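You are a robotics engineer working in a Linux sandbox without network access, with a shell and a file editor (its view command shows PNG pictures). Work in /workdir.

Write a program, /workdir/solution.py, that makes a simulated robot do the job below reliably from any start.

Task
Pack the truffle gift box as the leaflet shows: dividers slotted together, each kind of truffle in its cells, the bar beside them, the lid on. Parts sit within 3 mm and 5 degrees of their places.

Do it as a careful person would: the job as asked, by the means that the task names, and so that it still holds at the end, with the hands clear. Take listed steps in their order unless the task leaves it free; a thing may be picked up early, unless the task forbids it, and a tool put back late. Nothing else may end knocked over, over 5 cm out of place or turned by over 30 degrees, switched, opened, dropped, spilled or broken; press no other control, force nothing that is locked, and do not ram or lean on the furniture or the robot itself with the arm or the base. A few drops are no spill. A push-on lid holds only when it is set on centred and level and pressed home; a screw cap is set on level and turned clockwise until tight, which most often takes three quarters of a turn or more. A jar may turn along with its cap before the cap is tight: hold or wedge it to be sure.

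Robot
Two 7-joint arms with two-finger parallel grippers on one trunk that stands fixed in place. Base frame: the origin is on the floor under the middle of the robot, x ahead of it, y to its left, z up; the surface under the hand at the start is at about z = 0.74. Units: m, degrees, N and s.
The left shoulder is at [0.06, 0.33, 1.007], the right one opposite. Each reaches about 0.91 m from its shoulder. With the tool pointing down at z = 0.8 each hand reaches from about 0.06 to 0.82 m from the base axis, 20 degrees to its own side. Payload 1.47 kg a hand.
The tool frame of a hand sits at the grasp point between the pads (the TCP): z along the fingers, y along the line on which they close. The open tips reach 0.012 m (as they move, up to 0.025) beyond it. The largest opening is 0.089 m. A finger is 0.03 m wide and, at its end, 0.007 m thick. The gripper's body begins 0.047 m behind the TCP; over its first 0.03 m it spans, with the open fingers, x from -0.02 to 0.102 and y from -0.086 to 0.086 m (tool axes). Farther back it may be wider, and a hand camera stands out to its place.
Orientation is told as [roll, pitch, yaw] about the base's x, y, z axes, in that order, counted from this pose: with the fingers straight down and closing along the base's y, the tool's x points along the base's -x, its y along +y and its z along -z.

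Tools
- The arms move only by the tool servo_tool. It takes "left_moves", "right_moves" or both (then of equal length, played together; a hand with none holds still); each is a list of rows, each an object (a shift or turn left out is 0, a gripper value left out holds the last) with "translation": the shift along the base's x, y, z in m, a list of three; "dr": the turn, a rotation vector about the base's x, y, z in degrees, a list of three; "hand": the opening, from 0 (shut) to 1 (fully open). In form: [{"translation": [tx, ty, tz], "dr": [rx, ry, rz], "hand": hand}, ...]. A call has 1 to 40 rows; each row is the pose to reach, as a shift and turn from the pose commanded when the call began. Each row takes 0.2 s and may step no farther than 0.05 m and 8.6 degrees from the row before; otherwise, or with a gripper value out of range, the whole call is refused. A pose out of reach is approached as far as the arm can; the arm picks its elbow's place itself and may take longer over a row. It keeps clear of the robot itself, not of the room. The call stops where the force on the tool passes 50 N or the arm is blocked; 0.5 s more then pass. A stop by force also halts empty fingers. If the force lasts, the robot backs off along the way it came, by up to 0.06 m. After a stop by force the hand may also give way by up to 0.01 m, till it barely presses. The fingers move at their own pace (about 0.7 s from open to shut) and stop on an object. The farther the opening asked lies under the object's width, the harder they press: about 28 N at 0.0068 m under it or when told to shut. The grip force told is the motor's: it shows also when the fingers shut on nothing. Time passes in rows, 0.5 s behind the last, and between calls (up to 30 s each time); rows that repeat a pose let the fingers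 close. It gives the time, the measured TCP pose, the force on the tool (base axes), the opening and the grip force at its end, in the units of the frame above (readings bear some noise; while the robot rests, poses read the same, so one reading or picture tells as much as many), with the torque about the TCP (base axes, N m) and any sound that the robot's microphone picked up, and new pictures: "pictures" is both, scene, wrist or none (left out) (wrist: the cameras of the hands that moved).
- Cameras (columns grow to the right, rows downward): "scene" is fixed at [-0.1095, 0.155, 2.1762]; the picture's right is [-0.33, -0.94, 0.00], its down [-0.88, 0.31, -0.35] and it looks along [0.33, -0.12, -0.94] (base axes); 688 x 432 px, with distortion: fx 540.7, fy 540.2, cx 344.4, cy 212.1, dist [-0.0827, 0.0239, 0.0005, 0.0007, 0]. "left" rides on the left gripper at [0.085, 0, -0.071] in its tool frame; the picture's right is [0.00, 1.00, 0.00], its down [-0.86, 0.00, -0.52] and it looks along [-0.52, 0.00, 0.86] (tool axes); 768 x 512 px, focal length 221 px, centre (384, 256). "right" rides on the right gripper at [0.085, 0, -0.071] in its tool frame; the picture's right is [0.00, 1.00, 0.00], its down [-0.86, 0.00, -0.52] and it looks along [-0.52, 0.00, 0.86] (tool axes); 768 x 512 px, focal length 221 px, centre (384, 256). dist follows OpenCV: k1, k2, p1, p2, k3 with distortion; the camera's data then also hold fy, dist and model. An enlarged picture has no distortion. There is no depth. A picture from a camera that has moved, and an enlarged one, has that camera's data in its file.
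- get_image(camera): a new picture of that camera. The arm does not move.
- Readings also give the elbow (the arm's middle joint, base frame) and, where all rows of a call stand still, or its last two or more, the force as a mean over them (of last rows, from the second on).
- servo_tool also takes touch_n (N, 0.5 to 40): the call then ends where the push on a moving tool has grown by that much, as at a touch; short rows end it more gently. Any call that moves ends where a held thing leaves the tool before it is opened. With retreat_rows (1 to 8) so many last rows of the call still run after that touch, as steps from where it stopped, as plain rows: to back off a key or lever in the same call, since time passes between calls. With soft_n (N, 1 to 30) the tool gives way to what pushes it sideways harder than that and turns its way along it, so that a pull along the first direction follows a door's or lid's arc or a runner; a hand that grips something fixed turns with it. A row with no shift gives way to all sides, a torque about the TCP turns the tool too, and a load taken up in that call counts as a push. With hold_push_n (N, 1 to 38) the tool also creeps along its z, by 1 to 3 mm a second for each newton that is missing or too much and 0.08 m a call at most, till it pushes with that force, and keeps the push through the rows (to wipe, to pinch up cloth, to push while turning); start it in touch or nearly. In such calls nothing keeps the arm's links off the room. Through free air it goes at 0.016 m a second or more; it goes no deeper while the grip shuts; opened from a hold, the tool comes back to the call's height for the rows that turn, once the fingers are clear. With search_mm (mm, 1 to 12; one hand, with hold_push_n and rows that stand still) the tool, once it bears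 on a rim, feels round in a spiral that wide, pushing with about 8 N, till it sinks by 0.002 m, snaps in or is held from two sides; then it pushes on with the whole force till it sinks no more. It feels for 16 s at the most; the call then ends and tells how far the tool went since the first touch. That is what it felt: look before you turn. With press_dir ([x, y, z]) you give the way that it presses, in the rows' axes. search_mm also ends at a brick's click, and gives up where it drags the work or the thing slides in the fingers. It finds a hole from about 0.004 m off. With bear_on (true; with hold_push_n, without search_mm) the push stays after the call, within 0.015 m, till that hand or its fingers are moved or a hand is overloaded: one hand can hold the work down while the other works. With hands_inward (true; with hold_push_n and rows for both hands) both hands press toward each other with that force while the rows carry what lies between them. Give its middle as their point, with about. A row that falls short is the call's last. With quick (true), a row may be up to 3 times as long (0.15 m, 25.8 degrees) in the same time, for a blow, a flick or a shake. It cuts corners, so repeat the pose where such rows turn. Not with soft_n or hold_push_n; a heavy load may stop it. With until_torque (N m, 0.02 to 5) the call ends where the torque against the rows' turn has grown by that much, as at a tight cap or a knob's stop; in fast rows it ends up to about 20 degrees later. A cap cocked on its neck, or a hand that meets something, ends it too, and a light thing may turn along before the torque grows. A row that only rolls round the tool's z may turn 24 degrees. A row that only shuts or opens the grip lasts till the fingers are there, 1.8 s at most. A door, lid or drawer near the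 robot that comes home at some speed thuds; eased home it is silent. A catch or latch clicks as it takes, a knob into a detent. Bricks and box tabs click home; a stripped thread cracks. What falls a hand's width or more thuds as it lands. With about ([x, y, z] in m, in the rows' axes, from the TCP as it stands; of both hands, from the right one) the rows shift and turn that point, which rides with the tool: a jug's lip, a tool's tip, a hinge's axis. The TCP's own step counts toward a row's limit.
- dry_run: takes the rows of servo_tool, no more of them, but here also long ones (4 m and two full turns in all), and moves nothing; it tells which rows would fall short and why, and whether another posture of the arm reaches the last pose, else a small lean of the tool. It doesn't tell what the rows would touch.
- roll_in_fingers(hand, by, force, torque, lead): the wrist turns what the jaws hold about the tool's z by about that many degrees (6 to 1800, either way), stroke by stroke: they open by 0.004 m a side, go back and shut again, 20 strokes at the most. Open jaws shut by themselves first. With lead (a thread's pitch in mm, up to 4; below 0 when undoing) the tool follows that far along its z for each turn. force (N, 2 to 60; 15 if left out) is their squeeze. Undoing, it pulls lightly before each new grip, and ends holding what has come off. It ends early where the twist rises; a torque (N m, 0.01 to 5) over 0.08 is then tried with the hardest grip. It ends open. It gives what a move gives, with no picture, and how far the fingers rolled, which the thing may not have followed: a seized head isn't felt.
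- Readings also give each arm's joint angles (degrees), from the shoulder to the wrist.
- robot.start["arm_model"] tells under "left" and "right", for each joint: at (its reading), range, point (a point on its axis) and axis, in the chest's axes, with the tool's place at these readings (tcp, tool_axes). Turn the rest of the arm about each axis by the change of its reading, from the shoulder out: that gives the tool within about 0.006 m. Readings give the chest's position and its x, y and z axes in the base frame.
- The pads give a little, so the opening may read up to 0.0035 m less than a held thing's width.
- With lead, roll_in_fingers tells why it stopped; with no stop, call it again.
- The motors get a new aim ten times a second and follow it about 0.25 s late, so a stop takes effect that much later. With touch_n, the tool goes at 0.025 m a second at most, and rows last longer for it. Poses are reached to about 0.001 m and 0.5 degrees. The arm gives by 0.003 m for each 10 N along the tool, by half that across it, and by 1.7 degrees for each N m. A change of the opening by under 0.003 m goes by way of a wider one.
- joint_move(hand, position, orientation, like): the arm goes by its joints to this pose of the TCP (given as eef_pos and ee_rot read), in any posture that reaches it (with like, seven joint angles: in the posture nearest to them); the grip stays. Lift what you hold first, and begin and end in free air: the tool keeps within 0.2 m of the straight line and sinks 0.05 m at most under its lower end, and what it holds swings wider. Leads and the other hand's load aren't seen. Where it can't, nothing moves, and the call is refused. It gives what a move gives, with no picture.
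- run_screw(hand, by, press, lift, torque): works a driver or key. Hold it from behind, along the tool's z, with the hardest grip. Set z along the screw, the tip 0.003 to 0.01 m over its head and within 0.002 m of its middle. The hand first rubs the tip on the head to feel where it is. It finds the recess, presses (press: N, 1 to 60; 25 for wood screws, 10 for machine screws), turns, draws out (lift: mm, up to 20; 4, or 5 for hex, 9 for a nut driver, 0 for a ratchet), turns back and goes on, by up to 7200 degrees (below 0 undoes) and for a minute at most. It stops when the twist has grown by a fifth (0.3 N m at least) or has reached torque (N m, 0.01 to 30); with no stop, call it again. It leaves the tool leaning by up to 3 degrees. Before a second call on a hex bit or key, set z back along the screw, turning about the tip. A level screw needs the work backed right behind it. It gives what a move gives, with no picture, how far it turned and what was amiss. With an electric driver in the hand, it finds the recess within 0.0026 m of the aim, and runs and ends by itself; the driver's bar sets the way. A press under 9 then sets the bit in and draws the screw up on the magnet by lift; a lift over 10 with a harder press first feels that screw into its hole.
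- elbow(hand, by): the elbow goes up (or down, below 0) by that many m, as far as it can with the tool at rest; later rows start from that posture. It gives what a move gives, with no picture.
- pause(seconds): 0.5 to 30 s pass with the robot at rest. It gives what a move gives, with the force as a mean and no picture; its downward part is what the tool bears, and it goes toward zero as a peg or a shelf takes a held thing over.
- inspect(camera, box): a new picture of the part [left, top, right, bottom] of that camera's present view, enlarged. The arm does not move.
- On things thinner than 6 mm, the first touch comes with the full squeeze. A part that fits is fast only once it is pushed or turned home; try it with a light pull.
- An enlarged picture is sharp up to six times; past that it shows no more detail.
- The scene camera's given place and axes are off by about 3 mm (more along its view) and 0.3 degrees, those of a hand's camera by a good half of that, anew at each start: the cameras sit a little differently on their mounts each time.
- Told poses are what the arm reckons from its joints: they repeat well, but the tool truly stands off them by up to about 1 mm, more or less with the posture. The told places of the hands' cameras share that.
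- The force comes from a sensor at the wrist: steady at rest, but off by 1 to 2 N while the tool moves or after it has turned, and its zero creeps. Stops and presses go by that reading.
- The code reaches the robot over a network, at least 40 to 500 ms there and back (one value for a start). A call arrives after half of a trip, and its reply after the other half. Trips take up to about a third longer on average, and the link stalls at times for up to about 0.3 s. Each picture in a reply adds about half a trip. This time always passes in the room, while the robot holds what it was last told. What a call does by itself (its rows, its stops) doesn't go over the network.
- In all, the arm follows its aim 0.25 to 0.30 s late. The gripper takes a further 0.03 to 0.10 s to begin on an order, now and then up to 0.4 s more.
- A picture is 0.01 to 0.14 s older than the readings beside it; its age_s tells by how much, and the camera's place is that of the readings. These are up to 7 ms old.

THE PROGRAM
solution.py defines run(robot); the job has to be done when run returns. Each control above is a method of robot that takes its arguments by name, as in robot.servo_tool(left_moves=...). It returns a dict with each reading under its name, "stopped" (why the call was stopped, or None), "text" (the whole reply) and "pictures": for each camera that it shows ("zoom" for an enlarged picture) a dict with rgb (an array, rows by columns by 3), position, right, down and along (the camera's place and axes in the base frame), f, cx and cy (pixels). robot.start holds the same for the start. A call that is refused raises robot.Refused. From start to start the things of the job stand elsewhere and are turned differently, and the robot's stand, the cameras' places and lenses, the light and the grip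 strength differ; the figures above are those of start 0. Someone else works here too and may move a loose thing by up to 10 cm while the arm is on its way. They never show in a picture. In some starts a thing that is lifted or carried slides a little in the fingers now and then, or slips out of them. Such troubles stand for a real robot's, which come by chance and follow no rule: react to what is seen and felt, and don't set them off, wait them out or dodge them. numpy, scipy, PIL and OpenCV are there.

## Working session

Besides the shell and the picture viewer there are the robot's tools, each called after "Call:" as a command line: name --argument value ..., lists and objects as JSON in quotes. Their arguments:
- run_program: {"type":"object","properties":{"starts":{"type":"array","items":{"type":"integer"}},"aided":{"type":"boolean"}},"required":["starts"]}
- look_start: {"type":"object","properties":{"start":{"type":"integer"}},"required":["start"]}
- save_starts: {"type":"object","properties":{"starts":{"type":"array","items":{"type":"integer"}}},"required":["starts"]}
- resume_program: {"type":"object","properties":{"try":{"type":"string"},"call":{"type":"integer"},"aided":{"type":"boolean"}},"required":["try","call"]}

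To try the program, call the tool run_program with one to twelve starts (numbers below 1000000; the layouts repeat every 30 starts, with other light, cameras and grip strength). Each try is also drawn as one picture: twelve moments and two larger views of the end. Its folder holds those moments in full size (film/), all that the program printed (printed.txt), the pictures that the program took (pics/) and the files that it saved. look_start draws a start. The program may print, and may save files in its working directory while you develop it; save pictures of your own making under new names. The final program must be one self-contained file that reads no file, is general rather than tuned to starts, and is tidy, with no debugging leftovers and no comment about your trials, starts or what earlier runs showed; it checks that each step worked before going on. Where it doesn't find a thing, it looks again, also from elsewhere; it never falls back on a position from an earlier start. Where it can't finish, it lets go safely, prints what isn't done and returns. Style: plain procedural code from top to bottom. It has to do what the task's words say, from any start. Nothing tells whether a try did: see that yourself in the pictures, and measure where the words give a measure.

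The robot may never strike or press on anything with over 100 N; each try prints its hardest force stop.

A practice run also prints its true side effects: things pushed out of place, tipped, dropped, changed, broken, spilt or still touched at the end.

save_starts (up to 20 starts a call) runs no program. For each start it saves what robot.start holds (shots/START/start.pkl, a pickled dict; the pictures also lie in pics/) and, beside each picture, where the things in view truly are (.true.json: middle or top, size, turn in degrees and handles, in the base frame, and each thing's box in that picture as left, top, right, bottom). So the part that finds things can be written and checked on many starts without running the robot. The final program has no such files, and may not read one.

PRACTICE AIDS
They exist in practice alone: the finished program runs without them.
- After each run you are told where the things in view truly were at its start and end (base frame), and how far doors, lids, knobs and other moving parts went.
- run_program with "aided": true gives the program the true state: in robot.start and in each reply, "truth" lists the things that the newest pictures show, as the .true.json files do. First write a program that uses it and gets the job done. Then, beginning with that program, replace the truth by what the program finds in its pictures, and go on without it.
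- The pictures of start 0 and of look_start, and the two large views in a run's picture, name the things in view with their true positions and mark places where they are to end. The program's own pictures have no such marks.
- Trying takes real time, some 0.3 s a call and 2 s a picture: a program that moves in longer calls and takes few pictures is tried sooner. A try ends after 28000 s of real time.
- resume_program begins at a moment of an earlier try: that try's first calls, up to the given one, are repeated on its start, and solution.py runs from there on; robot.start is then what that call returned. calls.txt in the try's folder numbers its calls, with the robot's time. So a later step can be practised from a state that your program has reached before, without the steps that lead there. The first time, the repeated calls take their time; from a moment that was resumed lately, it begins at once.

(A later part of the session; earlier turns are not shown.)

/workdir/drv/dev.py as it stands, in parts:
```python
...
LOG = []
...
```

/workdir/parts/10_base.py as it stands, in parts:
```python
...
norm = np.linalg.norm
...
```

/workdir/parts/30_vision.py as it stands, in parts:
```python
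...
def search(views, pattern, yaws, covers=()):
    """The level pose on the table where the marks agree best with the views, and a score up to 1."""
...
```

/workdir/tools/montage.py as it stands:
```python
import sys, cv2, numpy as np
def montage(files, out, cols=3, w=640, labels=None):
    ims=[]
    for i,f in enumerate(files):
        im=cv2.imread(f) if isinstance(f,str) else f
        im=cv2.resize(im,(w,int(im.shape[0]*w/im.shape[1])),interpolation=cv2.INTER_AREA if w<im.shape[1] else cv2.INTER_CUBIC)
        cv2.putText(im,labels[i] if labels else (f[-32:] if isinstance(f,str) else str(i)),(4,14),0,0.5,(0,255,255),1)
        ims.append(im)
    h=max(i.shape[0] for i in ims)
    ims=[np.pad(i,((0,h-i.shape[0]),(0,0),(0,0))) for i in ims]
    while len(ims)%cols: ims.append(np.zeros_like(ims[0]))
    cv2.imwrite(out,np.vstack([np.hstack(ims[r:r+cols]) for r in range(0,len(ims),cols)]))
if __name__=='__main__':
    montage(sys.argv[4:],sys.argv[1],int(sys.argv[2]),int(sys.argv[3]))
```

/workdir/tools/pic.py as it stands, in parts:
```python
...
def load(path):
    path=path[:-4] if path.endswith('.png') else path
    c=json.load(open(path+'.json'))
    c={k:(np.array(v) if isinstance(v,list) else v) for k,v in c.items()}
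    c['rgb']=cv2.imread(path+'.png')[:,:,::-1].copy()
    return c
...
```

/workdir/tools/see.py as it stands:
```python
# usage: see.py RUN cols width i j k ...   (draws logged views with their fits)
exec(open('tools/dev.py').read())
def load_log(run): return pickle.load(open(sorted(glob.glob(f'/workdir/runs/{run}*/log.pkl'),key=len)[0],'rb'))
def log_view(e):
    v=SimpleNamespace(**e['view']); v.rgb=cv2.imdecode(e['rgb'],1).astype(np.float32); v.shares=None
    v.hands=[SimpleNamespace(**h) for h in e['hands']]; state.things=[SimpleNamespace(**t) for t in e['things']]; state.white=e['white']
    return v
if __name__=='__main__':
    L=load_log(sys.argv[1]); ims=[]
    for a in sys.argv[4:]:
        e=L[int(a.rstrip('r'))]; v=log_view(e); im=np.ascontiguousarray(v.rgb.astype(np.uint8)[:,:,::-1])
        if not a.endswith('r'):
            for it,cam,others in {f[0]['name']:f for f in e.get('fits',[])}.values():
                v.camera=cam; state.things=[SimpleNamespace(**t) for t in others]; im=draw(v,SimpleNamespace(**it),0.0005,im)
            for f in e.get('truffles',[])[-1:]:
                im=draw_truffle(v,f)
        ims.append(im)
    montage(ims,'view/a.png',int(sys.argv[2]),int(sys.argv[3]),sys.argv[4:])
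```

```bash
cd /workdir && grep -n -E '^(44[0-9]|45[0-6]) ' runs/042_start81/notes.txt | cut -c1-260 | head -40; cat tools/picks2.py; cat tools/leaf.py
```

```text
import re,glob,sys,collections,numpy as np
from scipy.spatial.transform import Rotation as R
rows=[]
for f in sorted(glob.glob('runs/03[1-9]*/notes.txt')+glob.glob('runs/0[4-9]*/notes.txt')+glob.glob('runs/02[1-3]*/notes.txt')):
    L=open(f).read().split('\n'); run=f.split('/')[1]
    for i,l in enumerate(L):
        if 'approach -> (' in l and i+2<len(L) and ' truffle [' in L[i+1] and ' truffle [' in L[i+2]:
            g=[float(x) for x in re.findall(r'-?\d+\.\d',l.split('->')[1])]
            tilt=int(L[i+2].split('tilt')[1])
            w=F=None; out='ok'; j=i+3; call=None
            while j<len(L) and ('lower' in L[j] or 'set_fingers' in L[j] or ('STOP' in L[j] and 'changed' in L[j])):
                m=re.search(r'set_fingers.* w (\S+) (\S+)',L[j])
                if m: w,F=float(m.group(1)),float(m.group(2)); call=int(L[j].split()[0])
                j+=1
            if w is None or F<5: continue
            for k in range(j,min(len(L),j+14)):
                if 'held thing left' in L[k]:
                    out='lift' if int(L[k].split()[0])==call+1 else 'carry'; row=int(re.search(r'row (\d+)',L[k]).group(1)); break
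                if 'set_fingers' in L[k]: break
            M=R.from_rotvec(g[3:],degrees=True).as_matrix()
            p=-M.T@np.array(g[:3])
            rows.append((run,call,tilt,w,F,out,row if out!='ok' else 0,p.round(1)))
by=collections.defaultdict(list)
for r in rows: by[r[0]].append(r)
for run,rs in by.items():
    print(run,len(rs),' '.join('%s@%d(t%d w%.1f F%.0f x%.0f z%.0f)'%(r[5],r[6],r[2],1000*r[3],r[4],r[7][0],r[7][2]) for r in rs if r[5]!='ok'))
for name,sel in (('stand',lambda r:abs(r[7][0])<1 and r[2]<50),('lying mid',lambda r:r[2]>=50 and abs(r[7][0])<10),('corner',lambda r:abs(r[7][0])>=10),('stand pitched',lambda r:r[2]<50 and 1<=abs(r[7][0])<10)):
    s=[r for r in rows if sel(r) and r[0][:3]>='031']; print(name,len(s),collections.Counter(r[5] for r in s))
"""How far the leaflet moved between the first and last frame of the film (pixels)."""
import sys, glob, cv2, numpy as np
sift = cv2.SIFT_create(contrastThreshold=0.02)
for r in sorted(sum((glob.glob(f'runs/{a}*') for a in sys.argv[1:]), [])):
    fs = sorted(glob.glob(r + '/film/*.png'))
    a, b = [cv2.resize(cv2.imread(f), None, fx=2, fy=2, interpolation=cv2.INTER_CUBIC) for f in (fs[0], fs[-1])]
    (ka, da), (kb, db) = sift.detectAndCompute(a, None), sift.detectAndCompute(b, None)
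    m = [x for x, y in cv2.BFMatcher().knnMatch(da, db, k=2) if x.distance < 0.7 * y.distance]
    p = np.array([ka[x.queryIdx].pt for x in m]) / 2; d = np.array([kb[x.trainIdx].pt for x in m]) / 2 - p
    n = np.linalg.norm(d, axis=1)
    mv = (n > 0.8) & (n < 90)
    groups = []
    P, D = p[mv], d[mv]
    while len(P):
        near = (np.linalg.norm(D[:, None] - D, axis=2) < 1 + 0.2 * np.linalg.norm(D, axis=1)) & (np.linalg.norm(P[:, None] - P, axis=2) < 80)
        i = near.sum(1).argmax()
        if near[i].sum() < 6: break
        groups.append((int(near[i].sum()), P[near[i]].mean(0).round().tolist(), D[near[i]].mean(0).round(1).tolist()))
        P, D = P[~near[i]], D[~near[i]]
    print(r[5:], 'still', (n <= 0.8).sum(), groups)
```

```bash
cd /workdir && python3 tools/picks2.py | tail -60 | cut -c1-250; ls runs/042_start81 | head -30; grep -n 'held thing left' -B14 -A6 runs/042_start81/notes.txt | cut -c1-220 | tail -70
```

```text
032_start46 12 
032_start47 16 carry@8(t3 w30.0 F12 x-0 z26) carry@8(t2 w30.4 F14 x-0 z26)
032_start48 12 
032_start49 12 
033_start32 13 
033_start50 12 
033_start51 12 
033_start53 8 carry@8(t7 w31.7 F8 x0 z26) carry@10(t1 w30.8 F17 x0 z26)
033_start54 12 
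033_start55 15 carry@10(t4 w31.5 F11 x-0 z26) lift@5(t2 w31.3 F10 x-0 z26) carry@21(t0 w31.5 F10 x-0 z26)
033_start56 14 
033_start57 12 
033_start58 12 
033_start59 14 carry@17(t1 w31.0 F18 x-0 z26) carry@2(t1 w31.0 F16 x-0 z26)
037_start34 20 lift@4(t4 w28.0 F13 x-0 z26) lift@3(t2 w28.5 F14 x0 z26) lift@4(t2 w28.8 F15 x-0 z26) lift@5(t4 w30.1 F26 x0 z26) lift@4(t2 w27.5 F13 x0 z26) carry@17(t7 w30.7 F8 x0 z26)
037_start35 13 
037_start37 12 
037_start38 13 
037_start40 14 
037_start51 13 lift@4(t5 w30.5 F21 x0 z26)
037_start53 14 carry@12(t1 w31.2 F18 x-0 z26)
037_start58 12 
038_start1 12 
038_start14 15 carry@13(t7 w30.7 F8 x-0 z26) lift@5(t74 w31.9 F14 x-6 z22) carry@8(t6 w30.7 F8 x-0 z26)
038_start19 16 carry@2(t2 w30.8 F18 x0 z26) lift@4(t98 w29.7 F16 x-12 z26)
038_start24 12 
038_start27 18 carry@12(t6 w31.2 F8 x0 z26) carry@9(t9 w31.2 F10 x0 z26) carry@7(t8 w31.2 F8 x0 z26)
038_start3 13 carry@9(t1 w31.2 F18 x-0 z26)
038_start34 16 carry@11(t4 w30.4 F27 x-0 z26) lift@5(t12 w31.2 F10 x-0 z26)
039_start1 12 
039_start11 13 carry@12(t5 w31.6 F8 x-0 z26) lift@3(t96 w34.3 F15 x-12 z26) lift@5(t69 w31.9 F10 x6 z22)
039_start14 16 carry@7(t2 w31.6 F11 x0 z26) carry@8(t4 w31.6 F11 x0 z26) carry@12(t10 w30.7 F27 x-0 z26)
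039_start17 12 
039_start24 15 carry@16(t11 w31.7 F8 x-0 z26) carry@7(t12 w30.4 F18 x-0 z26)
039_start3 20 carry@12(t2 w30.4 F15 x0 z26) carry@10(t2 w31.2 F19 x-0 z26) carry@10(t8 w30.8 F18 x0 z26) lift@5(t7 w31.2 F18 x0 z26)
040_start60 12 
040_start62 16 carry@11(t1 w30.8 F20 x0 z26)
040_start63 12 
040_start66 15 lift@5(t1 w30.4 F20 x0 z26) carry@13(t6 w30.8 F8 x0 z26)
040_start67 14 carry@11(t3 w30.7 F16 x0 z26)
040_start69 14 carry@7(t7 w30.2 F19 x-0 z26)
040_start71 20 carry@14(t7 w31.1 F10 x-0 z26) lift@5(t8 w30.4 F8 x-0 z26) lift@5(t6 w31.1 F10 x-0 z26) carry@8(t8 w30.4 F22 x-0 z26) carry@8(t98 w32.4 F13 x-4 z22)
040_start73 13 carry@14(t7 w30.4 F17 x0 z26)
040_start75 20 carry@12(t1 w30.4 F8 x0 z26) carry@12(t6 w30.8 F20 x0 z26) lift@5(t8 w31.6 F8 x0 z26) carry@13(t2 w30.4 F8 x-0 z26) carry@17(t0 w30.8 F19 x-0 z26) carry@11(t1 w31.6 F26 x-0 z26)
040_start76 12 
041_start75 9 carry@11(t2 w31.6 F10 x-0 z26)
042_start64 12 
042_start78 12 
042_start80 12 
042_start81 10 carry@13(t8 w30.5 F15 x0 z26) carry@7(t4 w30.7 F18 x0 z26) lift@5(t3 w30.7 F18 x-0 z26)
042_start82 16 
042_start83 13 
042_start85 16 carry@8(t1 w31.6 F14 x0 z26)
042_start86 14 
042_start88 15 carry@9(t9 w31.3 F10 x-0 z26)
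042_start89 13 
stand 843 Counter({'ok': 782, 'carry': 47, 'lift': 14})
lying mid 72 Counter({'ok': 69, 'lift': 2, 'carry': 1})
corner 12 Counter({'ok': 10, 'lift': 2})
stand pitched 1 Counter({'ok': 1})
calls.txt
film
film.png
log.pkl
notes.txt
pics
printed.txt
solution.py
state_112.pkl
state_130.pkl
state_148.pkl
state_166.pkl
state_188.pkl
state_21.pkl
state_221.pkl
state_350.pkl
state_36.pkl
state_400.pkl
state_431.pkl
state_509.pkl
state_56.pkl
state_65.pkl
state_707.pkl
state_709.pkl
state_83.pkl
157- 221  393.1     look_into left (0, 0) cocoa [ 0.2 -0.6 -0.2] tilt 0
158- 221  393.1 > fill_cell (1,1)
159- 226  404.5   fit box [61] 0.82 (1.4 -0.5 0.0 | 0.0 -0.3 -0.0)
160- 226  404.5   truffle [61] cocoa -0.69 [523.9  96.5 763.2] [-29.2  15.6  -0.2] tilt 16
161- 226  404.5     look_into right (1, 1) None
162- 229  413.4     take_posture -> True [ -14.  -27.   -1.  118.   -1.   89. -105.]
163- 235  420.5   truffle [62, 63] cocoa 0.71 [ 604.4 -176.1  763.3] [ 1.4 -0.1  3.3] tilt 8
164- 237  424.5     approach -> (0.0 0.0 25.9 | 57.3 170.6 0.0)
165- 238  424.5   truffle [64] cocoa 0.68 [ 605.4 -176.   763.2] [ 1.   0.1 -0.1] tilt 7
166- 238  424.5   truffle [64, 62, 63] cocoa 0.68 [ 604.6 -176.   763.4] [0.2 0.1 0.1] tilt 8
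167- 240  430.4     lower -> 0.0007 F [-0.2  0.7  0. ] w 0.0395 0.0
168- 241  431.9     set_fingers -> 0.0305 F [-0.2  0.4  0.3] w 0.0305 5.5
169- 242  433.4     set_fingers -> 0.0305 F [-0.1  0.4 -0.3] w 0.0305 14.9
170- 243  435.3 > set_in_cell right (1,1)
171: 245  435.3 !!   STOP stopped in row 13 (right hand): the held thing left the tool
172- 246  440.5     set_fingers -> 0.0348 F [-1.   0.8 -2.4] w 0.0348 0.0
173- 246  440.5 !! DROPPED truffle (580.2 -53.8 799.1 | 0.0 0.5 42.8)
174- 246  440.5 !! > seek_missing truffle
175- 255  451.5   fit box [67] 0.88 (-0.5 0.0 -0.9 | 0.1 0.1 0.1)
176- 255  451.5   truffle [67] cocoa -0.72 [546.7  93.5 762.3] [-6.2 12.2 -0.2] tilt 167
177- 255  451.5     look_into right (1, 1) None
--
183- 267  477.3     set_fingers -> 0.0340 F [-0.3  0.1 -0.1] w 0.034 15.2
184- 268  479.2 !! > stand_up right truffle
185- 270  484.6     approach -> (548.4 -208.0 783.9 | -113.2 113.2 1.5)
186- 272  486.4   STOP stopped in row 5 (right hand): the force on the tool changed
187- 272  488.3     lower -> -0.0001 F [0.  0.3 0.2] w 0.034 14.8
188- 273  489.7     set_fingers -> 0.0405 F [ 1.2 -0.3  1.3] w 0.0405 1.1
189- 280  500.0   truffle [71, 72] cocoa 0.53 [ 479.  -151.   763.5] [-1.   1.   3.5] tilt 7
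190- 282  504.2     approach -> (0.0 0.0 25.9 | 179.7 -11.0 0.0)
191- 283  504.2   truffle [73] cocoa 0.66 [ 479.  -151.6  763.4] [-0.1 -0.5 -0.1] tilt 3
192- 283  504.2   truffle [73, 71, 72] cocoa 0.55 [ 479.3 -151.2  763.6] [ 0.2 -0.1  0.1] tilt 4
193- 285  510.2     lower -> 0.0003 F [-0.2 -0.1  0. ] w 0.04 0.1
194- 286  511.7     set_fingers -> 0.0307 F [ 0.2 -0.1  0.1] w 0.0307 5.4
195- 287  512.9     set_fingers -> 0.0307 F [ 0.1 -0.2 -0.3] w 0.0307 18.0
196- 288  514.9 > set_in_cell right (1,1)
197: 290  514.9 !!   STOP stopped in row 7 (right hand): the held thing left the tool;
198- 291  519.1 !!   SHORT right (2.2 6.2 -0.6 | 0.0 0.2 0.5) ["right joints allow a turn about the tool's z of: [180.0, -210.0]"]
199- 291  519.1     set_fingers -> 0.0348 F [-0.3 -0.1 -0.4] w 0.0348 0.1
200- 291  519.1 !! DROPPED truffle (488.6 -116.7 798.3 | 0.0 0.1 4.7)
201- 291  519.1 !! > seek_missing truffle
202- 300  533.0   fit box [76] 0.87 (0.5 -0.3 0.1 | -0.2 -0.2 -0.1)
203- 300  533.0   truffle [76] cocoa -0.61 [526.9  94.9 762.2] [-26.   14.   -0.2] tilt 109
--
296- 434  768.8   fit box [100] 0.89 (-0.8 0.1 1.5 | -0.1 0.2 0.2)
297- 434  768.8   truffle [100] cocoa -0.13 [515.8  33.  762.7] [-42.7  -0.3  -0.1] tilt 47
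298- 434  768.8     look_into right (1, 2) None
299- 440  778.2   truffle [101, 102] coconut 0.65 [ 443.9 -235.   764.3] [-3.1  1.   4.3] tilt 3
300- 442  782.4     approach -> (0.0 0.0 25.9 | 176.7 -34.1 0.0)
301- 443  782.4   truffle [103] coconut 0.55 [ 444.  -235.7  764.2] [ 0.1 -0.7 -0.1] tilt 8
302- 443  782.4   truffle [103, 101, 102] coconut 0.59 [ 443.8 -235.2  764.3] [-0.  -0.2 -0.1] tilt 3
303- 445  788.6     lower -> 0.0005 F [ 0.3  0.  -0.4] w 0.0395 0.1
304- 446  790.1     set_fingers -> 0.0295 F [0.1 0.  0.3] w 0.0295 4.0
305- 447  791.5     set_fingers -> 0.0293 F [0.  0.  1.2] w 0.0293 13.8
306- 448  793.0     set_fingers -> 0.0393 F [ 0.   0.1 -0.7] w 0.0393 0.0
307- 449  794.3     lower -> 0.0004 F [ 0.1 -0.3  0.1] w 0.0393 0.1
308- 450  795.8     set_fingers -> 0.0307 F [ 0.  -0.1  0.2] w 0.0307 6.4
309- 451  797.0     set_fingers -> 0.0307 F [ 0.  -0.1  0.1] w 0.0307 17.8
310: 452  797.0 !!   STOP stopped in row 5 (right hand): the held thing left the tool;
311- 453  800.9     set_fingers -> 0.0348 F [0.  0.1 0.2] w 0.0348 0.2
312- 453  800.9 !! DROPPED truffle (443.6 -235.0 776.7 | -0.0 -0.1 0.0)
313- 453  800.9 !! > seek_missing truffle
314- 462  817.7   fit box [106] 0.86 (-0.0 0.2 -0.4 | 0.0 -0.0 0.0)
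315- 462  817.7   truffle [106] cocoa 0.12 [511.8  26.7 762.5] [-46.9  -6.6   0.1] tilt 34
316- 462  817.7     look_into right (1, 2) None
```

```bash
cd /workdir && cat drv/dev.py | head -150; cat build.sh; python3 - <<'E'
import pickle
L=pickle.load(open('runs/042_start81/log.pkl','rb'))
print(type(L),len(L))
for x in (L[450],L[452],L[455]) if isinstance(L,list) and len(L)>455 else L[:2]:
    print(str(x)[:1500])
E
```

```text
from copy import deepcopy
import pickle, time, traceback, sys
np.set_printoptions(suppress=True, linewidth=160, precision=4)
LOG = []
NOTES = open('notes.txt', 'w', buffering=1)
def note(*a):
    print('%4d %6.1f' % (state.robot.n, state.reply['time']), *a, file=NOTES)
def alarm(*a):
    note('!!', *a)
def mm(f):
    return 'None' if f is None else '(%.1f %.1f %.1f | %.1f %.1f %.1f)' % (*(f[:3, 3] * 1000), *Rotation.from_matrix(f[:3, :3]).as_rotvec(degrees=True))
def plain(ns): return {k: deepcopy(v) for k, v in vars(ns).items() if k not in ('marks', 'shares', 'rgb', 'hands')}
_take_view = take_view
def take_view(hand, window):
    v = _take_view(hand, window)
    v.index = len(LOG)
    LOG.append(dict(view=plain(v), rgb=cv2.imencode('.jpg', v.rgb.astype(np.uint8), [1, 95])[1], hands=[plain(h) for h in v.hands], things=[plain(t) for t in state.things], white=deepcopy(getattr(state, 'white', None)), time=state.reply['time'], call=state.robot.n, truth=state.robot.last.get('truth')))
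    return v
_fit = fit
def fit(views, item, *a, **k):
    f0 = item.frame
    q = _fit(views, item, *a, **k)
    note('  fit', item.name, [v.index for v in views], '%.2f' % q, mm(inv(f0) @ item.frame))
    for v in views:
        LOG[v.index].setdefault('fits', []).append((plain(item), v.camera.copy(), [plain(t) for t in state.things if t is not item]))
    return q
_search = search
def search(views, *a, **k):
    q, f = _search(views, *a, **k)
    note('  search', [v.index for v in views], '%.2f' % q, mm(f))
    return q, f
_fit_truffle = fit_truffle
def fit_truffle(views, guess, *a, **k):
    q, f, kind = _fit_truffle(views, guess, *a, **k)
    note('  truffle', [v.index for v in views], KINDS[kind], '%.2f' % q, np.round(f[:3, 3] * 1000, 1), np.round((f[:3, 3] - guess) * 1000, 1), 'tilt %.0f' % tilt_of(f[:3, 2]))
    for v in views: LOG[v.index].setdefault('truffles', []).append(f)
    return q, f, kind
_servo = servo
def servo(hand, poses, *a, **k):
    ok = _servo(hand, poses, *a, **k)
    if not ok and not state.reply['stopped']: alarm('  SHORT', hand, mm(inv(poses[-1]) @ tool(hand)), [l for l in state.reply['text'].split(chr(10)) if not l.startswith(('left_', 'right_', 'time', 'chest'))][:2])
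    return ok
class Counter:
    def __init__(self, robot, n=0): self.__dict__.update(r=robot, n=n, last={})
    def __getattr__(self, name):
        a = getattr(self.r, name)
        if not callable(a) or name == 'Refused': return a
        def call(*x, **k):
            self.n += 1; out = a(*x, **k); self.last = out
            if name == 'dry_run' and 'every row is in reach' not in out['text']: note('  dry:', out['text'][:170])
            if name == 'servo_tool' and out['stopped']:
                (note if 'as was asked' in out['stopped'] else alarm)('  STOP', out['stopped'][:60])
            if name == 'servo_tool':
                for key in out:
                    if 'sound' in key and out[key]: note('  sound', out[key])
            return out
        return call
def describe(x):
    if isinstance(x, np.ndarray) and x.shape == (4, 4): return mm(x)
    if isinstance(x, SimpleNamespace): return getattr(x, 'name', 'view')
    if isinstance(x, tuple): return '(' + ','.join(describe(y) for y in x) + ')'
    if isinstance(x, float): return '%.4f' % x
    return str(x)[:20] if not isinstance(x, list) else '[%d]' % len(x)
def traced(name, save=False, loud=False):
    if name not in globals(): return
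    inner = globals()[name]
    def outer(*a, **k):
        (alarm if loud else note)('>', name, *[describe(x) for x in a], *(['j', np.round(reading(a[0], 'joint angles')).astype(int).tolist()] if save and a and a[0] in HANDS else []))
        if save: save_state()
        return inner(*a, **k)
    globals()[name] = outer
def resulted(name):
    if name not in globals(): return
    inner = globals()[name]
    def outer(*a, **k):
        out = inner(*a, **k)
        note('   ', name, '->', describe(out), *(['F', reading(a[0], 'wrist_force'), 'w', width(a[0]), reading(a[0], 'grip_force')] if name in ('lower', 'set_fingers') else [np.round(reading(a[0], 'joint angles'))] if name == 'take_posture' else []))
        return out
    globals()[name] = outer
def save_state():
    keep = {k: v for k, v in vars(state).items() if k not in ('robot', 'lens', 'reply')}
    keep['lens'] = {h: SimpleNamespace(**{**vars(v), 'rgb': np.zeros((512, 768, 0))}) for h, v in state.lens.items()}
    keep['reply'] = {k: v for k, v in state.reply.items() if k != 'pictures'}
    pickle.dump(keep, open('state_%d.pkl' % state.robot.n, 'wb'))
def resume(robot, run, call):
    import glob
    vars(state).update(pickle.load(open(sorted(glob.glob(f'/workdir/runs/{run}*/state_{call}.pkl'), key=len)[0], 'rb')))
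    state.robot = Counter(robot, call)
for _n in ('put_in', 'fill_cell', 'pack_bar', 'close_lid', 'calibrate', 'withdraw', 'pack_truffles', 'fit_dividers'): traced(_n, save=True)
for _n in ('stand_up', 'seek_missing', 'look_again', 'find_fallen', 'hand_over'): traced(_n, loud=True, save=_n == 'find_fallen')
for _n in ('locate', 'set_in_cell', 'insert_divider', 'survey', 'centre_in_cell', 'pick_cuboid', 'measure_wall'): traced(_n)
for _n in ('take_posture', 'lower', 'set_fingers', 'is_home', 'approach', 'grasp', 'hand_over', 'find_things'): resulted(_n)
_look_into = look_into
def look_into(hand, cell):
    t = _look_into(hand, cell)
    note('    look_into', hand, cell, *([KINDS[t.kind], np.round(1000 * apply(inv(state.box.frame @ cell_frame(*cell)), t.frame[:3, 3]), 1), 'tilt %.0f' % tilt_of(t.frame[:3, 2])] if t else [None]))
    return t
_fit_colour = fit_colour
def fit_colour(views, item):
    q = _fit_colour(views, item)
    note('  colour', item.name, [v.index for v in views], '%.2f' % q, mm(item.frame))
    for v in views: LOG[v.index].setdefault('fits', []).append((plain(item), v.camera.copy(), [plain(t) for t in state.things if t is not item]))
    return q
_turn_right_way = turn_right_way
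def turn_right_way(views, item):
    note('  right way', _turn_right_way(views, item), mm(item.frame))
    c = apply(item.frame, corners_of(item.blocks)).mean(0)
    ts = [t for t in state.robot.last.get('truth') or [] if item.name in t['name']]
    if ts:
        t = min(ts, key=lambda t: norm(t['centre'] - c))
        note('    true', np.round(1000 * (c - t['centre']), 1), 'yaw', t['yaw'], 'tilt', t.get('tilt'), '| mine yaw %.0f tilt %.0f' % (heading(item.frame[:3, 0]), tilt_of(item.frame[:3, 2])))
_init = Dropped.__init__
def _dropped(self, item): alarm('DROPPED', item.name, mm(item.frame)); _init(self, item)
Dropped.__init__ = _dropped
Dropped.__str__ = lambda self: 'dropped'
def guarded(job):
    try:
        job()
    except Exception:
        traceback.print_exc(file=NOTES); print(traceback.format_exc()[-120:])
    finally:
        pickle.dump(LOG, open('log.pkl', 'wb'))
_run = run
def run(robot):
    guarded(lambda: _run(Counter(robot)))
#!/bin/bash
# usage: build.sh [driver ...]
cd /workdir; cat parts/*.py > solution.py
for d in "$@"; do cat drv/$d.py >> solution.py; done
python3 -m py_compile solution.py && wc -l solution.py
<class 'list'> 174
{'view': {'hand': 'left', 'f': 441.3, 'centre': array([383.5, 471.5]), 'camera': array([[ 1.0000e+00, -2.0000e-04,  2.4000e-03,  5.4970e-01],
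       [ 1.0000e-03, -8.5410e-01, -5.2010e-01,  5.3560e-01],
       [ 2.1000e-03,  5.2010e-01, -8.5410e-01,  1.2194e+00],
       [ 0.0000e+00,  0.0000e+00,  0.0000e+00,  1.0000e+00]]), 'index': 0}, 'rgb': array([255, 216, 255, ...,  71, 255, 217], shape=(92153,), dtype=uint8), 'hands': [{'name': 'hand', 'frame': array([[-0.00174532,  0.99999694,  0.00175142,  0.55      ],
       [ 0.99999238,  0.00175142, -0.00348759,  0.4503    ],
       [-0.00349065,  0.00174532, -0.99999238,  1.1488    ],
       [ 0.        ,  0.        ,  0.        ,  1.        ]]), 'blocks': [[-0.024, 0.03, -0.052, 0.052, -0.1, -0.047, 11], [-0.045, 0.045, -0.05, 0.05, -0.28, -0.1, 11], [-0.056, -0.03, -0.018, 0.018, -0.121, -0.079, 11], [0.071, 0.108, -0.017, 0.017, -0.098, -0.062, 11], [0.03, 0.08, -0.008, 0.008, -0.125, -0.085, 11], [-0.016, 0.016, -0.01185, -0.00525, 0.015794375, 0.024794375, 11], [-0.016, 0.016, -0.01875, -0.00525, -0.017205625000000002, 0.015794375, 11], [-0.014, 0.014, -0.03325, -0.00525, -0.047, -0.017205625000000002, 11], [-0.008, 0.008, -0.05699, -0.00525, -0.062, -0.033205624999999996, 11], [-0.016, 0.016, 0.00525, 0.01185, 0.015794375, 0.024794375, 11], [-0.016, 0.016, 0.00525, 0.01875, -0.017205625000000002, 0.015794375, 11], [-0.014, 0.014, 0.00525, 0.03325, -0.047, -0.017205625000000002, 11], [-0.008, 0.008, 0.00525, 0.05699, -0.062,
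{'view': {'hand': 'left', 'f': 441.3, 'centre': array([383.5, 471.5]), 'camera': array([[ 1.000e+00, -4.100e-03, -1.000e-03,  5.200e-01],
       [-4.000e-03, -8.530e-01, -5.218e-01,  3.058e-01],
       [ 1.300e-03,  5.218e-01, -8.530e-01,  1.220e+00],
       [ 0.000e+00,  0.000e+00,  0.000e+00,  1.000e+00]]), 'index': 1}, 'rgb': array([255, 216, 255, ..., 220, 255, 217], shape=(94872,), dtype=uint8), 'hands': [{'name': 'hand', 'frame': array([[ 0.00349063,  0.99999241,  0.00173313,  0.5197    ],
       [ 0.99998782, -0.00348455, -0.00349672,  0.2205    ],
       [-0.00349065,  0.00174532, -0.99999238,  1.1491    ],
       [ 0.        ,  0.        ,  0.        ,  1.        ]]), 'blocks': [[-0.024, 0.03, -0.052, 0.052, -0.1, -0.047, 11], [-0.045, 0.045, -0.05, 0.05, -0.28, -0.1, 11], [-0.056, -0.03, -0.018, 0.018, -0.121, -0.079, 11], [0.071, 0.108, -0.017, 0.017, -0.098, -0.062, 11], [0.03, 0.08, -0.008, 0.008, -0.125, -0.085, 11], [-0.016, 0.016, -0.01185, -0.00525, 0.015794375, 0.024794375, 11], [-0.016, 0.016, -0.01875, -0.00525, -0.017205625000000002, 0.015794375, 11], [-0.014, 0.014, -0.03325, -0.00525, -0.047, -0.017205625000000002, 11], [-0.008, 0.008, -0.05699, -0.00525, -0.062, -0.033205624999999996, 11], [-0.016, 0.016, 0.00525, 0.01185, 0.015794375, 0.024794375, 11], [-0.016, 0.016, 0.00525, 0.01875, -0.017205625000000002, 0.015794375, 11], [-0.014, 0.014, 0.00525, 0.03325, -0.047, -0.017205625000000002, 11], [-0.008, 0.008, 0.00525, 0.05699, -0.062, -0.033205624999
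```

```bash
cd /workdir && sed -n 448,456p runs/042_start81/calls.txt | cut -c1-700; ls tools; ls runs | sed 's/_.*//' | sort | uniq -c | tail -30
```

```text
448 793.0 s servo_tool
449 794.3 s servo_tool
450 795.8 s servo_tool
451 797.0 s servo_tool
452 799.5 s servo_tool
453 800.9 s servo_tool
454 801.5 s dry_run
455 805.6 s servo_tool
456 805.9 s inspect
ba_box.py
ba_gen.py
base.py
brief.sh
dev.py
fallen.py
fit0.py
grip_geo.py
leaf.py
leaf30.py
leafdraw.py
lying.py
montage.py
moves.py
offsets.py
pic.py
picks.py
picks2.py
see.py
shares.py
spots.py
sub.py
t_ball.py
t_cell.py
t_coco.py
t_find.py
t_fit.py
t_gap.py
t_hue.py
t_incell.py
t_pairs.py
t_prior.py
t_reach.py
t_search.py
t_shade.py
t_spots.py
t_truf.py
t_truf2.py
t_wall.py
t_wall2.py
t_wood.py
tints.py
tints2.py
      1 013
      1 014
      1 015
      1 016
      1 017
      1 018
      5 019
      1 020
     10 021
      5 022
      8 023
      1 024
      1 025
      1 026
      1 027
      1 028
      4 029
      4 030
      8 031
      8 032
     10 033
      1 034
      1 035
      1 036
      8 037
      7 038
      6 039
     10 040
      1 041
     10 042
```

```bash
cd /workdir && cat > tools/rolls.py <<'E'
"""Where dropped truffles went, from the true lists before and after each drop."""
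import re,glob,pickle,numpy as np
from scipy.spatial.transform import Rotation as R
out=[]
for d in sorted(glob.glob('runs/03[1-9]*')+glob.glob('runs/0[4-9]*')):
    try: L=open(d+'/notes.txt').read().split('\n')
    except FileNotFoundError: continue
    if not any('DROPPED truffle' in l for l in L): continue
    try: LOG=pickle.load(open(d+'/log.pkl','rb'))
    except Exception: continue
    for i,l in enumerate(L):
        if 'DROPPED truffle' not in l: continue
        call=int(l.split()[0]); mid=np.array([float(x) for x in re.findall(r'-?\d+\.\d',l.split('truffle')[1])[:3]])
        j=max(k for k in range(i) if 'approach -> (' in L[k] and ' truffle [' in L[k+1])
        g=[float(x) for x in re.findall(r'-?\d+\.\d',L[j].split('->')[1])]
        taken=np.array([float(x) for x in re.findall(r'-?\d+\.\d*',L[j+2].split('[')[2].split(']')[0])])
        at=2*mid-taken
        F=[float(re.search(r' w (\S+) (\S+)',L[k]).group(2)) for k in range(j,i-1) if 'set_fingers' in L[k]]
        st=[L[k] for k in range(j,i) if 'held thing left' in L[k]]
        row=int(re.search(r'row (\d+)',st[0]).group(1)) if st else -1
        lift=not any('set_in_cell' in L[k] or 'stand_up' in L[k] for k in range(j,i))
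        before=[e for e in LOG if e['call']<call][-1]
        old=[t['frame'][:3,3]*1000 for t in before['things'] if t['name']=='truffle']
        old=[p for p in old if np.linalg.norm(p-taken)>6]
        wall=[t['frame'][:3,3]*1000 for t in before['things'] if t['name']=='wall'][0]
        after=[e for e in LOG if e['call']>call][2:3]
        new=[t['frame'][:3,3]*1000 for e in after for t in e['things'] if t['name']=='truffle']
        new=[p for p in new if all(np.linalg.norm(p-q)>10 for q in old)]
        ty=R.from_rotvec(g[3:],degrees=True).as_matrix()[:,1]
        box=[t['frame'][:3,3]*1000 for t in before['things'] if t['name']=='box'][0]
        print(d[5:].replace('_start','/'),'lift' if lift else 'carry',row,'F%.0f'%max(F or [0]),'edge%4.0f'%(taken[0]-(wall[0]-490)),'y-axis%4.0f'%(np.degrees(np.arctan2(ty[1],ty[0]))%180),'stop at',(at-taken).round().astype(int),'new',[(p-taken).round().astype(int).tolist() for p in new])
E
python3 tools/rolls.py
```

```text
031/11 carry 15 F8 edge 207 y-axis  60 stop at [-16 363  71] new [[-3, 243, 1]]
031/30 carry 8 F23 edge 213 y-axis  73 stop at [-18 134  72] new [[-1, -1, -3]]
031/31 carry 13 F13 edge 144 y-axis  62 stop at [ 53 308  69] new [[54, 298, -2]]
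032/47 carry 8 F12 edge 149 y-axis  72 stop at [ 8 83 71] new [[30, 60, -4]]
032/47 carry 8 F14 edge 112 y-axis  72 stop at [  5 151  77] new [[-8, -1, 2]]
033/53 carry 8 F8 edge 239 y-axis  33 stop at [-62  79  70] new [[-7, 4, -3]]
033/53 carry 10 F17 edge 200 y-axis  78 stop at [-90 184  69] new [[-25, 49, -2]]
033/55 carry 10 F11 edge  17 y-axis 166 stop at [156  99  72] new [[164, 108, 3]]
033/55 lift 5 F10 edge  54 y-axis  76 stop at [ 0  0 25] new [[1, 1, -2]]
033/55 carry 21 F10 edge  46 y-axis  76 stop at [144 371  47] new [[135, 308, 4]]
033/59 carry 17 F18 edge 171 y-axis  71 stop at [-53 444  76] new [[-38, 300, 4]]
033/59 carry 2 F16 edge 135 y-axis  71 stop at [-30 241  28] new [[-32, 236, -2]]
037/34 lift 4 F13 edge 226 y-axis  80 stop at [-1 -2  8] new [[-1, 1, -4]]
037/34 lift 3 F14 edge 175 y-axis  80 stop at [-1 -1  6] new [[-1, -2, -4]]
037/34 lift 4 F15 edge  77 y-axis  80 stop at [-1  0  8] new [[1, 1, -4]]
037/34 lift 5 F26 edge 221 y-axis  80 stop at [ 0  0 25] new [[1, -11, -4]]
037/34 lift 4 F13 edge 113 y-axis  80 stop at [-3  0  8] new [[1, -1, -4]]
037/34 carry 17 F8 edge  21 y-axis  35 stop at [ 89 398  76] new [[87, 368, 3]]
037/51 lift 4 F21 edge  38 y-axis  68 stop at [-1 -1 12] new [[-1, -1, -4]]
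037/53 lift -1 F19 edge 238 y-axis  64 stop at [ 0  0 25] new [[0, 4, -3]]
037/53 carry 12 F18 edge 134 y-axis  79 stop at [-21 239  77] new [[-7, 87, 4]]
038/14 carry 13 F8 edge 239 y-axis 143 stop at [-143  105   53] new [[-134, 103, -2]]
038/14 lift 5 F14 edge  28 y-axis  93 stop at [ 0  0 25] new [[-1, 2, 4]]
038/14 carry 8 F8 edge 191 y-axis  39 stop at [-40  84  70] new [[1, 2, -3]]
038/19 carry 2 F18 edge 222 y-axis  75 stop at [-37 153  40] new [[-32, 155, -3]]
038/19 lift 4 F16 edge 188 y-axis  24 stop at [ 0  0 11] new [[5, 3, -2]]
038/27 carry 12 F8 edge  85 y-axis  67 stop at [ 32 208  70] new [[19, 104, -3]]
038/27 carry 9 F10 edge 161 y-axis  67 stop at [-18 146  71] new [[3, 0, -3]]
038/27 carry -1 F26 edge 223 y-axis  37 stop at [-91 229   6] new [[-89, 232, -3]]
038/27 carry 7 F8 edge  25 y-axis  67 stop at [ 5 59 79] new [[-17, 29, 3]]
038/3 carry 9 F18 edge  82 y-axis  77 stop at [24 26 76] new [[23, 18, 3]]
038/34 carry 11 F27 edge 221 y-axis  79 stop at [-44 201  70] new [[-44, 185, -3]]
038/34 lift 5 F10 edge 245 y-axis 109 stop at [ 1  0 25] new [[1, -3, 1]]
039/11 carry 12 F8 edge  75 y-axis  60 stop at [ 54 196  70] new [[54, 189, -2]]
039/11 lift 3 F15 edge 130 y-axis 173 stop at [-2 -2  5] new [[-1, 2, 0]]
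039/11 lift 5 F10 edge  22 y-axis  81 stop at [ 0  0 24] new []
039/14 carry 7 F11 edge 192 y-axis  82 stop at [-25  54  73] new [[1, 0, -2]]
039/14 carry 8 F11 edge  20 y-axis  37 stop at [48 74 79] new [[20, 15, 4]]
039/14 carry 12 F27 edge 321 y-axis  37 stop at [-80 241  76] new [[-50, 129, 4]]
039/24 carry 16 F8 edge 242 y-axis  52 stop at [-66 392  74] new [[-50, 355, 1]]
039/24 carry 7 F18 edge 160 y-axis  67 stop at [-12  87  70] new [[2, 1, -2]]
039/3 carry 12 F15 edge 154 y-axis  79 stop at [-52 194  50] new [[-49, 191, -3]]
039/3 carry 10 F19 edge 151 y-axis  19 stop at [  2 186  68] new [[-55, 68, -4]]
039/3 carry 10 F18 edge 106 y-axis  64 stop at [ 20 182  70] new [[-1, 202, -2]]
039/3 lift 5 F18 edge 148 y-axis  64 stop at [ 0  1 25] new [[-1, 1, -2]]
039/3 lift -1 F18 edge 225 y-axis  49 stop at [ 0  0 25] new [[0, -1, -2]]
040/62 carry 11 F20 edge 304 y-axis  80 stop at [-100  173   78] new [[-112, 158, 4]]
040/66 lift 5 F20 edge  83 y-axis  75 stop at [-1  0 25] new [[0, 1, -2]]
040/66 carry 13 F8 edge 287 y-axis  45 stop at [-82 258  77] new [[-45, 127, 4]]
040/67 carry 11 F16 edge  17 y-axis  55 stop at [ 38 191  76] new [[47, 164, 4]]
040/69 carry 7 F19 edge  74 y-axis  55 stop at [ 8 84 73] new [[-5, 56, -2]]
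040/71 carry 14 F10 edge 237 y-axis  45 stop at [-34 252  46] new [[-29, 245, -2]]
040/71 lift 5 F8 edge 238 y-axis  45 stop at [ 0  0 25] new [[0, -1, -2]]
040/71 lift 5 F10 edge 102 y-axis  60 stop at [-1  1 26] new [[1, 1, -2]]
040/71 carry 8 F22 edge 236 y-axis  45 stop at [-8 84 69] new [[-7, 70, -2]]
040/71 carry 8 F13 edge 238 y-axis 104 stop at [-7 -2 54] new [[-6, -6, -1]]
040/73 carry 14 F17 edge  56 y-axis  55 stop at [ 57 310  77] new [[33, 164, 3]]
040/73 lift -1 F8 edge  88 y-axis  55 stop at [ 0  0 25] new [[1, -1, -2]]
040/75 carry 12 F8 edge  83 y-axis  76 stop at [ 94 217  70] new [[92, 212, -3]]
040/75 carry 12 F20 edge  84 y-axis  60 stop at [ 34 203  69] new [[37, 202, -2]]
040/75 lift 5 F8 edge  85 y-axis  60 stop at [ 0  1 25] new [[0, 2, -2]]
040/75 carry 13 F8 edge  83 y-axis  75 stop at [ 35 218  68] new [[41, 224, -3]]
040/75 carry 17 F19 edge  79 y-axis  75 stop at [ 40 367  43] new []
040/75 carry 11 F26 edge 173 y-axis  75 stop at [-32 182  74] new [[-169, -74, -2]]
041/75 carry 11 F10 edge 142 y-axis  75 stop at [-14 197  73] new [[-6, 53, -2]]
042/81 carry 13 F15 edge 197 y-axis  53 stop at [-49 244  71] new [[-44, 207, -3]]
042/81 carry 7 F18 edge  71 y-axis  83 stop at [19 69 69] new [[4, 20, -4]]
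042/81 lift 5 F18 edge  36 y-axis  68 stop at [ 0  0 25] new [[213, -112, -4]]
042/85 carry 8 F14 edge 247 y-axis  75 stop at [-10  53  71] new [[30, -2, -2]]
042/88 carry 9 F10 edge 217 y-axis  66 stop at [-28 121  74] new [[-28, 135, -2]]
```

```bash
cd /workdir && python3 tools/see.py 042_start81 3 500 101r 102r 103r 104r 105r 106r; python3 - <<'E'
import pickle,numpy as np
L=pickle.load(open('runs/042_start81/log.pkl','rb'))
for i in range(100,107):
    e=L[i]; print(i,e['call'],e['view']['camera'][:3,3].round(3),[(t['name'][:14],np.round(np.array(t['centre'])*1000).astype(int).tolist()) for t in e['truth'] if 'coconut' in t['name'] or 'tray' in t['name']])
print([t['frame'][:3,3] for t in L[100]['things'] if t['name']=='wall'])
print([ (t['name'],t['centre'],t.get('size'),t.get('yaw')) for t in L[101]['truth']])
E
```

```text
100 434 [0.535 0.    0.921] [('coconut truffl', [444, -235, 762]), ('coconut truffl', [601, 88, 761]), ('coconut truffl', [654, -244, 759])]
101 437 [ 0.367 -0.275  0.908] [('coconut truffl', [444, -235, 762]), ('coconut truffl', [601, 88, 761]), ('coconut truffl', [654, -244, 759])]
102 440 [ 0.456 -0.156  0.908] [('coconut truffl', [444, -235, 762]), ('coconut truffl', [601, 88, 761]), ('coconut truffl', [654, -244, 759])]
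103 443 [ 0.522 -0.266  0.9  ] [('coconut truffl', [444, -235, 762]), ('coconut truffl', [601, 88, 761]), ('coconut truffl', [654, -244, 759])]
104 456 [ 0.364 -0.156  1.069] [('coconut truffl', [255, -198, 16]), ('coconut truffl', [601, 88, 761]), ('coconut truffl', [654, -244, 759])]
105 459 [ 0.363 -0.314  1.069] [('coconut truffl', [255, -198, 16]), ('coconut truffl', [601, 88, 761]), ('coconut truffl', [654, -244, 759])]
106 462 [0.535 0.001 0.921] [('coconut truffl', [255, -198, 16]), ('coconut truffl', [601, 88, 761]), ('coconut truffl', [654, -244, 759])]
[array([0.898, 0.013, 0.74 ])]
[('gift box', [0.558, 0.04, 0.753], [0.246, 0.162, 0.027], -82.0), ('short card divider', [0.55, 0.106, 0.755], [0.142, 0.003, 0.02], -172.0), ('short card divider', [0.556, 0.058, 0.755], [0.142, 0.003, 0.02], -172.0), ('short card divider', [0.563, 0.009, 0.755], [0.142, 0.003, 0.02], -172.0), ('short card divider', [0.569, -0.04, 0.755], [0.142, 0.003, 0.02], -172.0), ('long card divider', [0.581, 0.056, 0.755], [0.201, 0.003, 0.02], -82.0), ('long card divider', [0.532, 0.049, 0.755], [0.201, 0.003, 0.02], -82.0), ('cocoa truffle', [0.511, 0.026, 0.761], [0.033, 0.033, 0.033], 83.0), ('cocoa truffle', [0.594, 0.137, 0.761], [0.033, 0.033, 0.033], 45.0), ('cocoa truffle', [0.553, 0.081, 0.761], [0.033, 0.033, 0.033], -126.0), ('coconut truffle', [0.444, -0.235, 0.762], [0.033, 0.033, 0.033], 92.0), ('coconut truffle', [0.601, 0.088, 0.761], [0.033, 0.033, 0.033], -64.0), ('coconut truffle', [0.654, -0.244, 0.759], [0.033, 0.033, 0.033], 10.0), ('pistachio truffle', [0.469, -0.324, 0.762], [0.033, 0.033, 0.033], 96.0), ('pistachio truffle', [0.524, -0.351, 0.762], [0.033, 0.033, 0.033], -46.0), ('pistachio truffle', [0.606, -0.303, 0.762], [0.033, 0.033, 0.033], -90.0)]
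```

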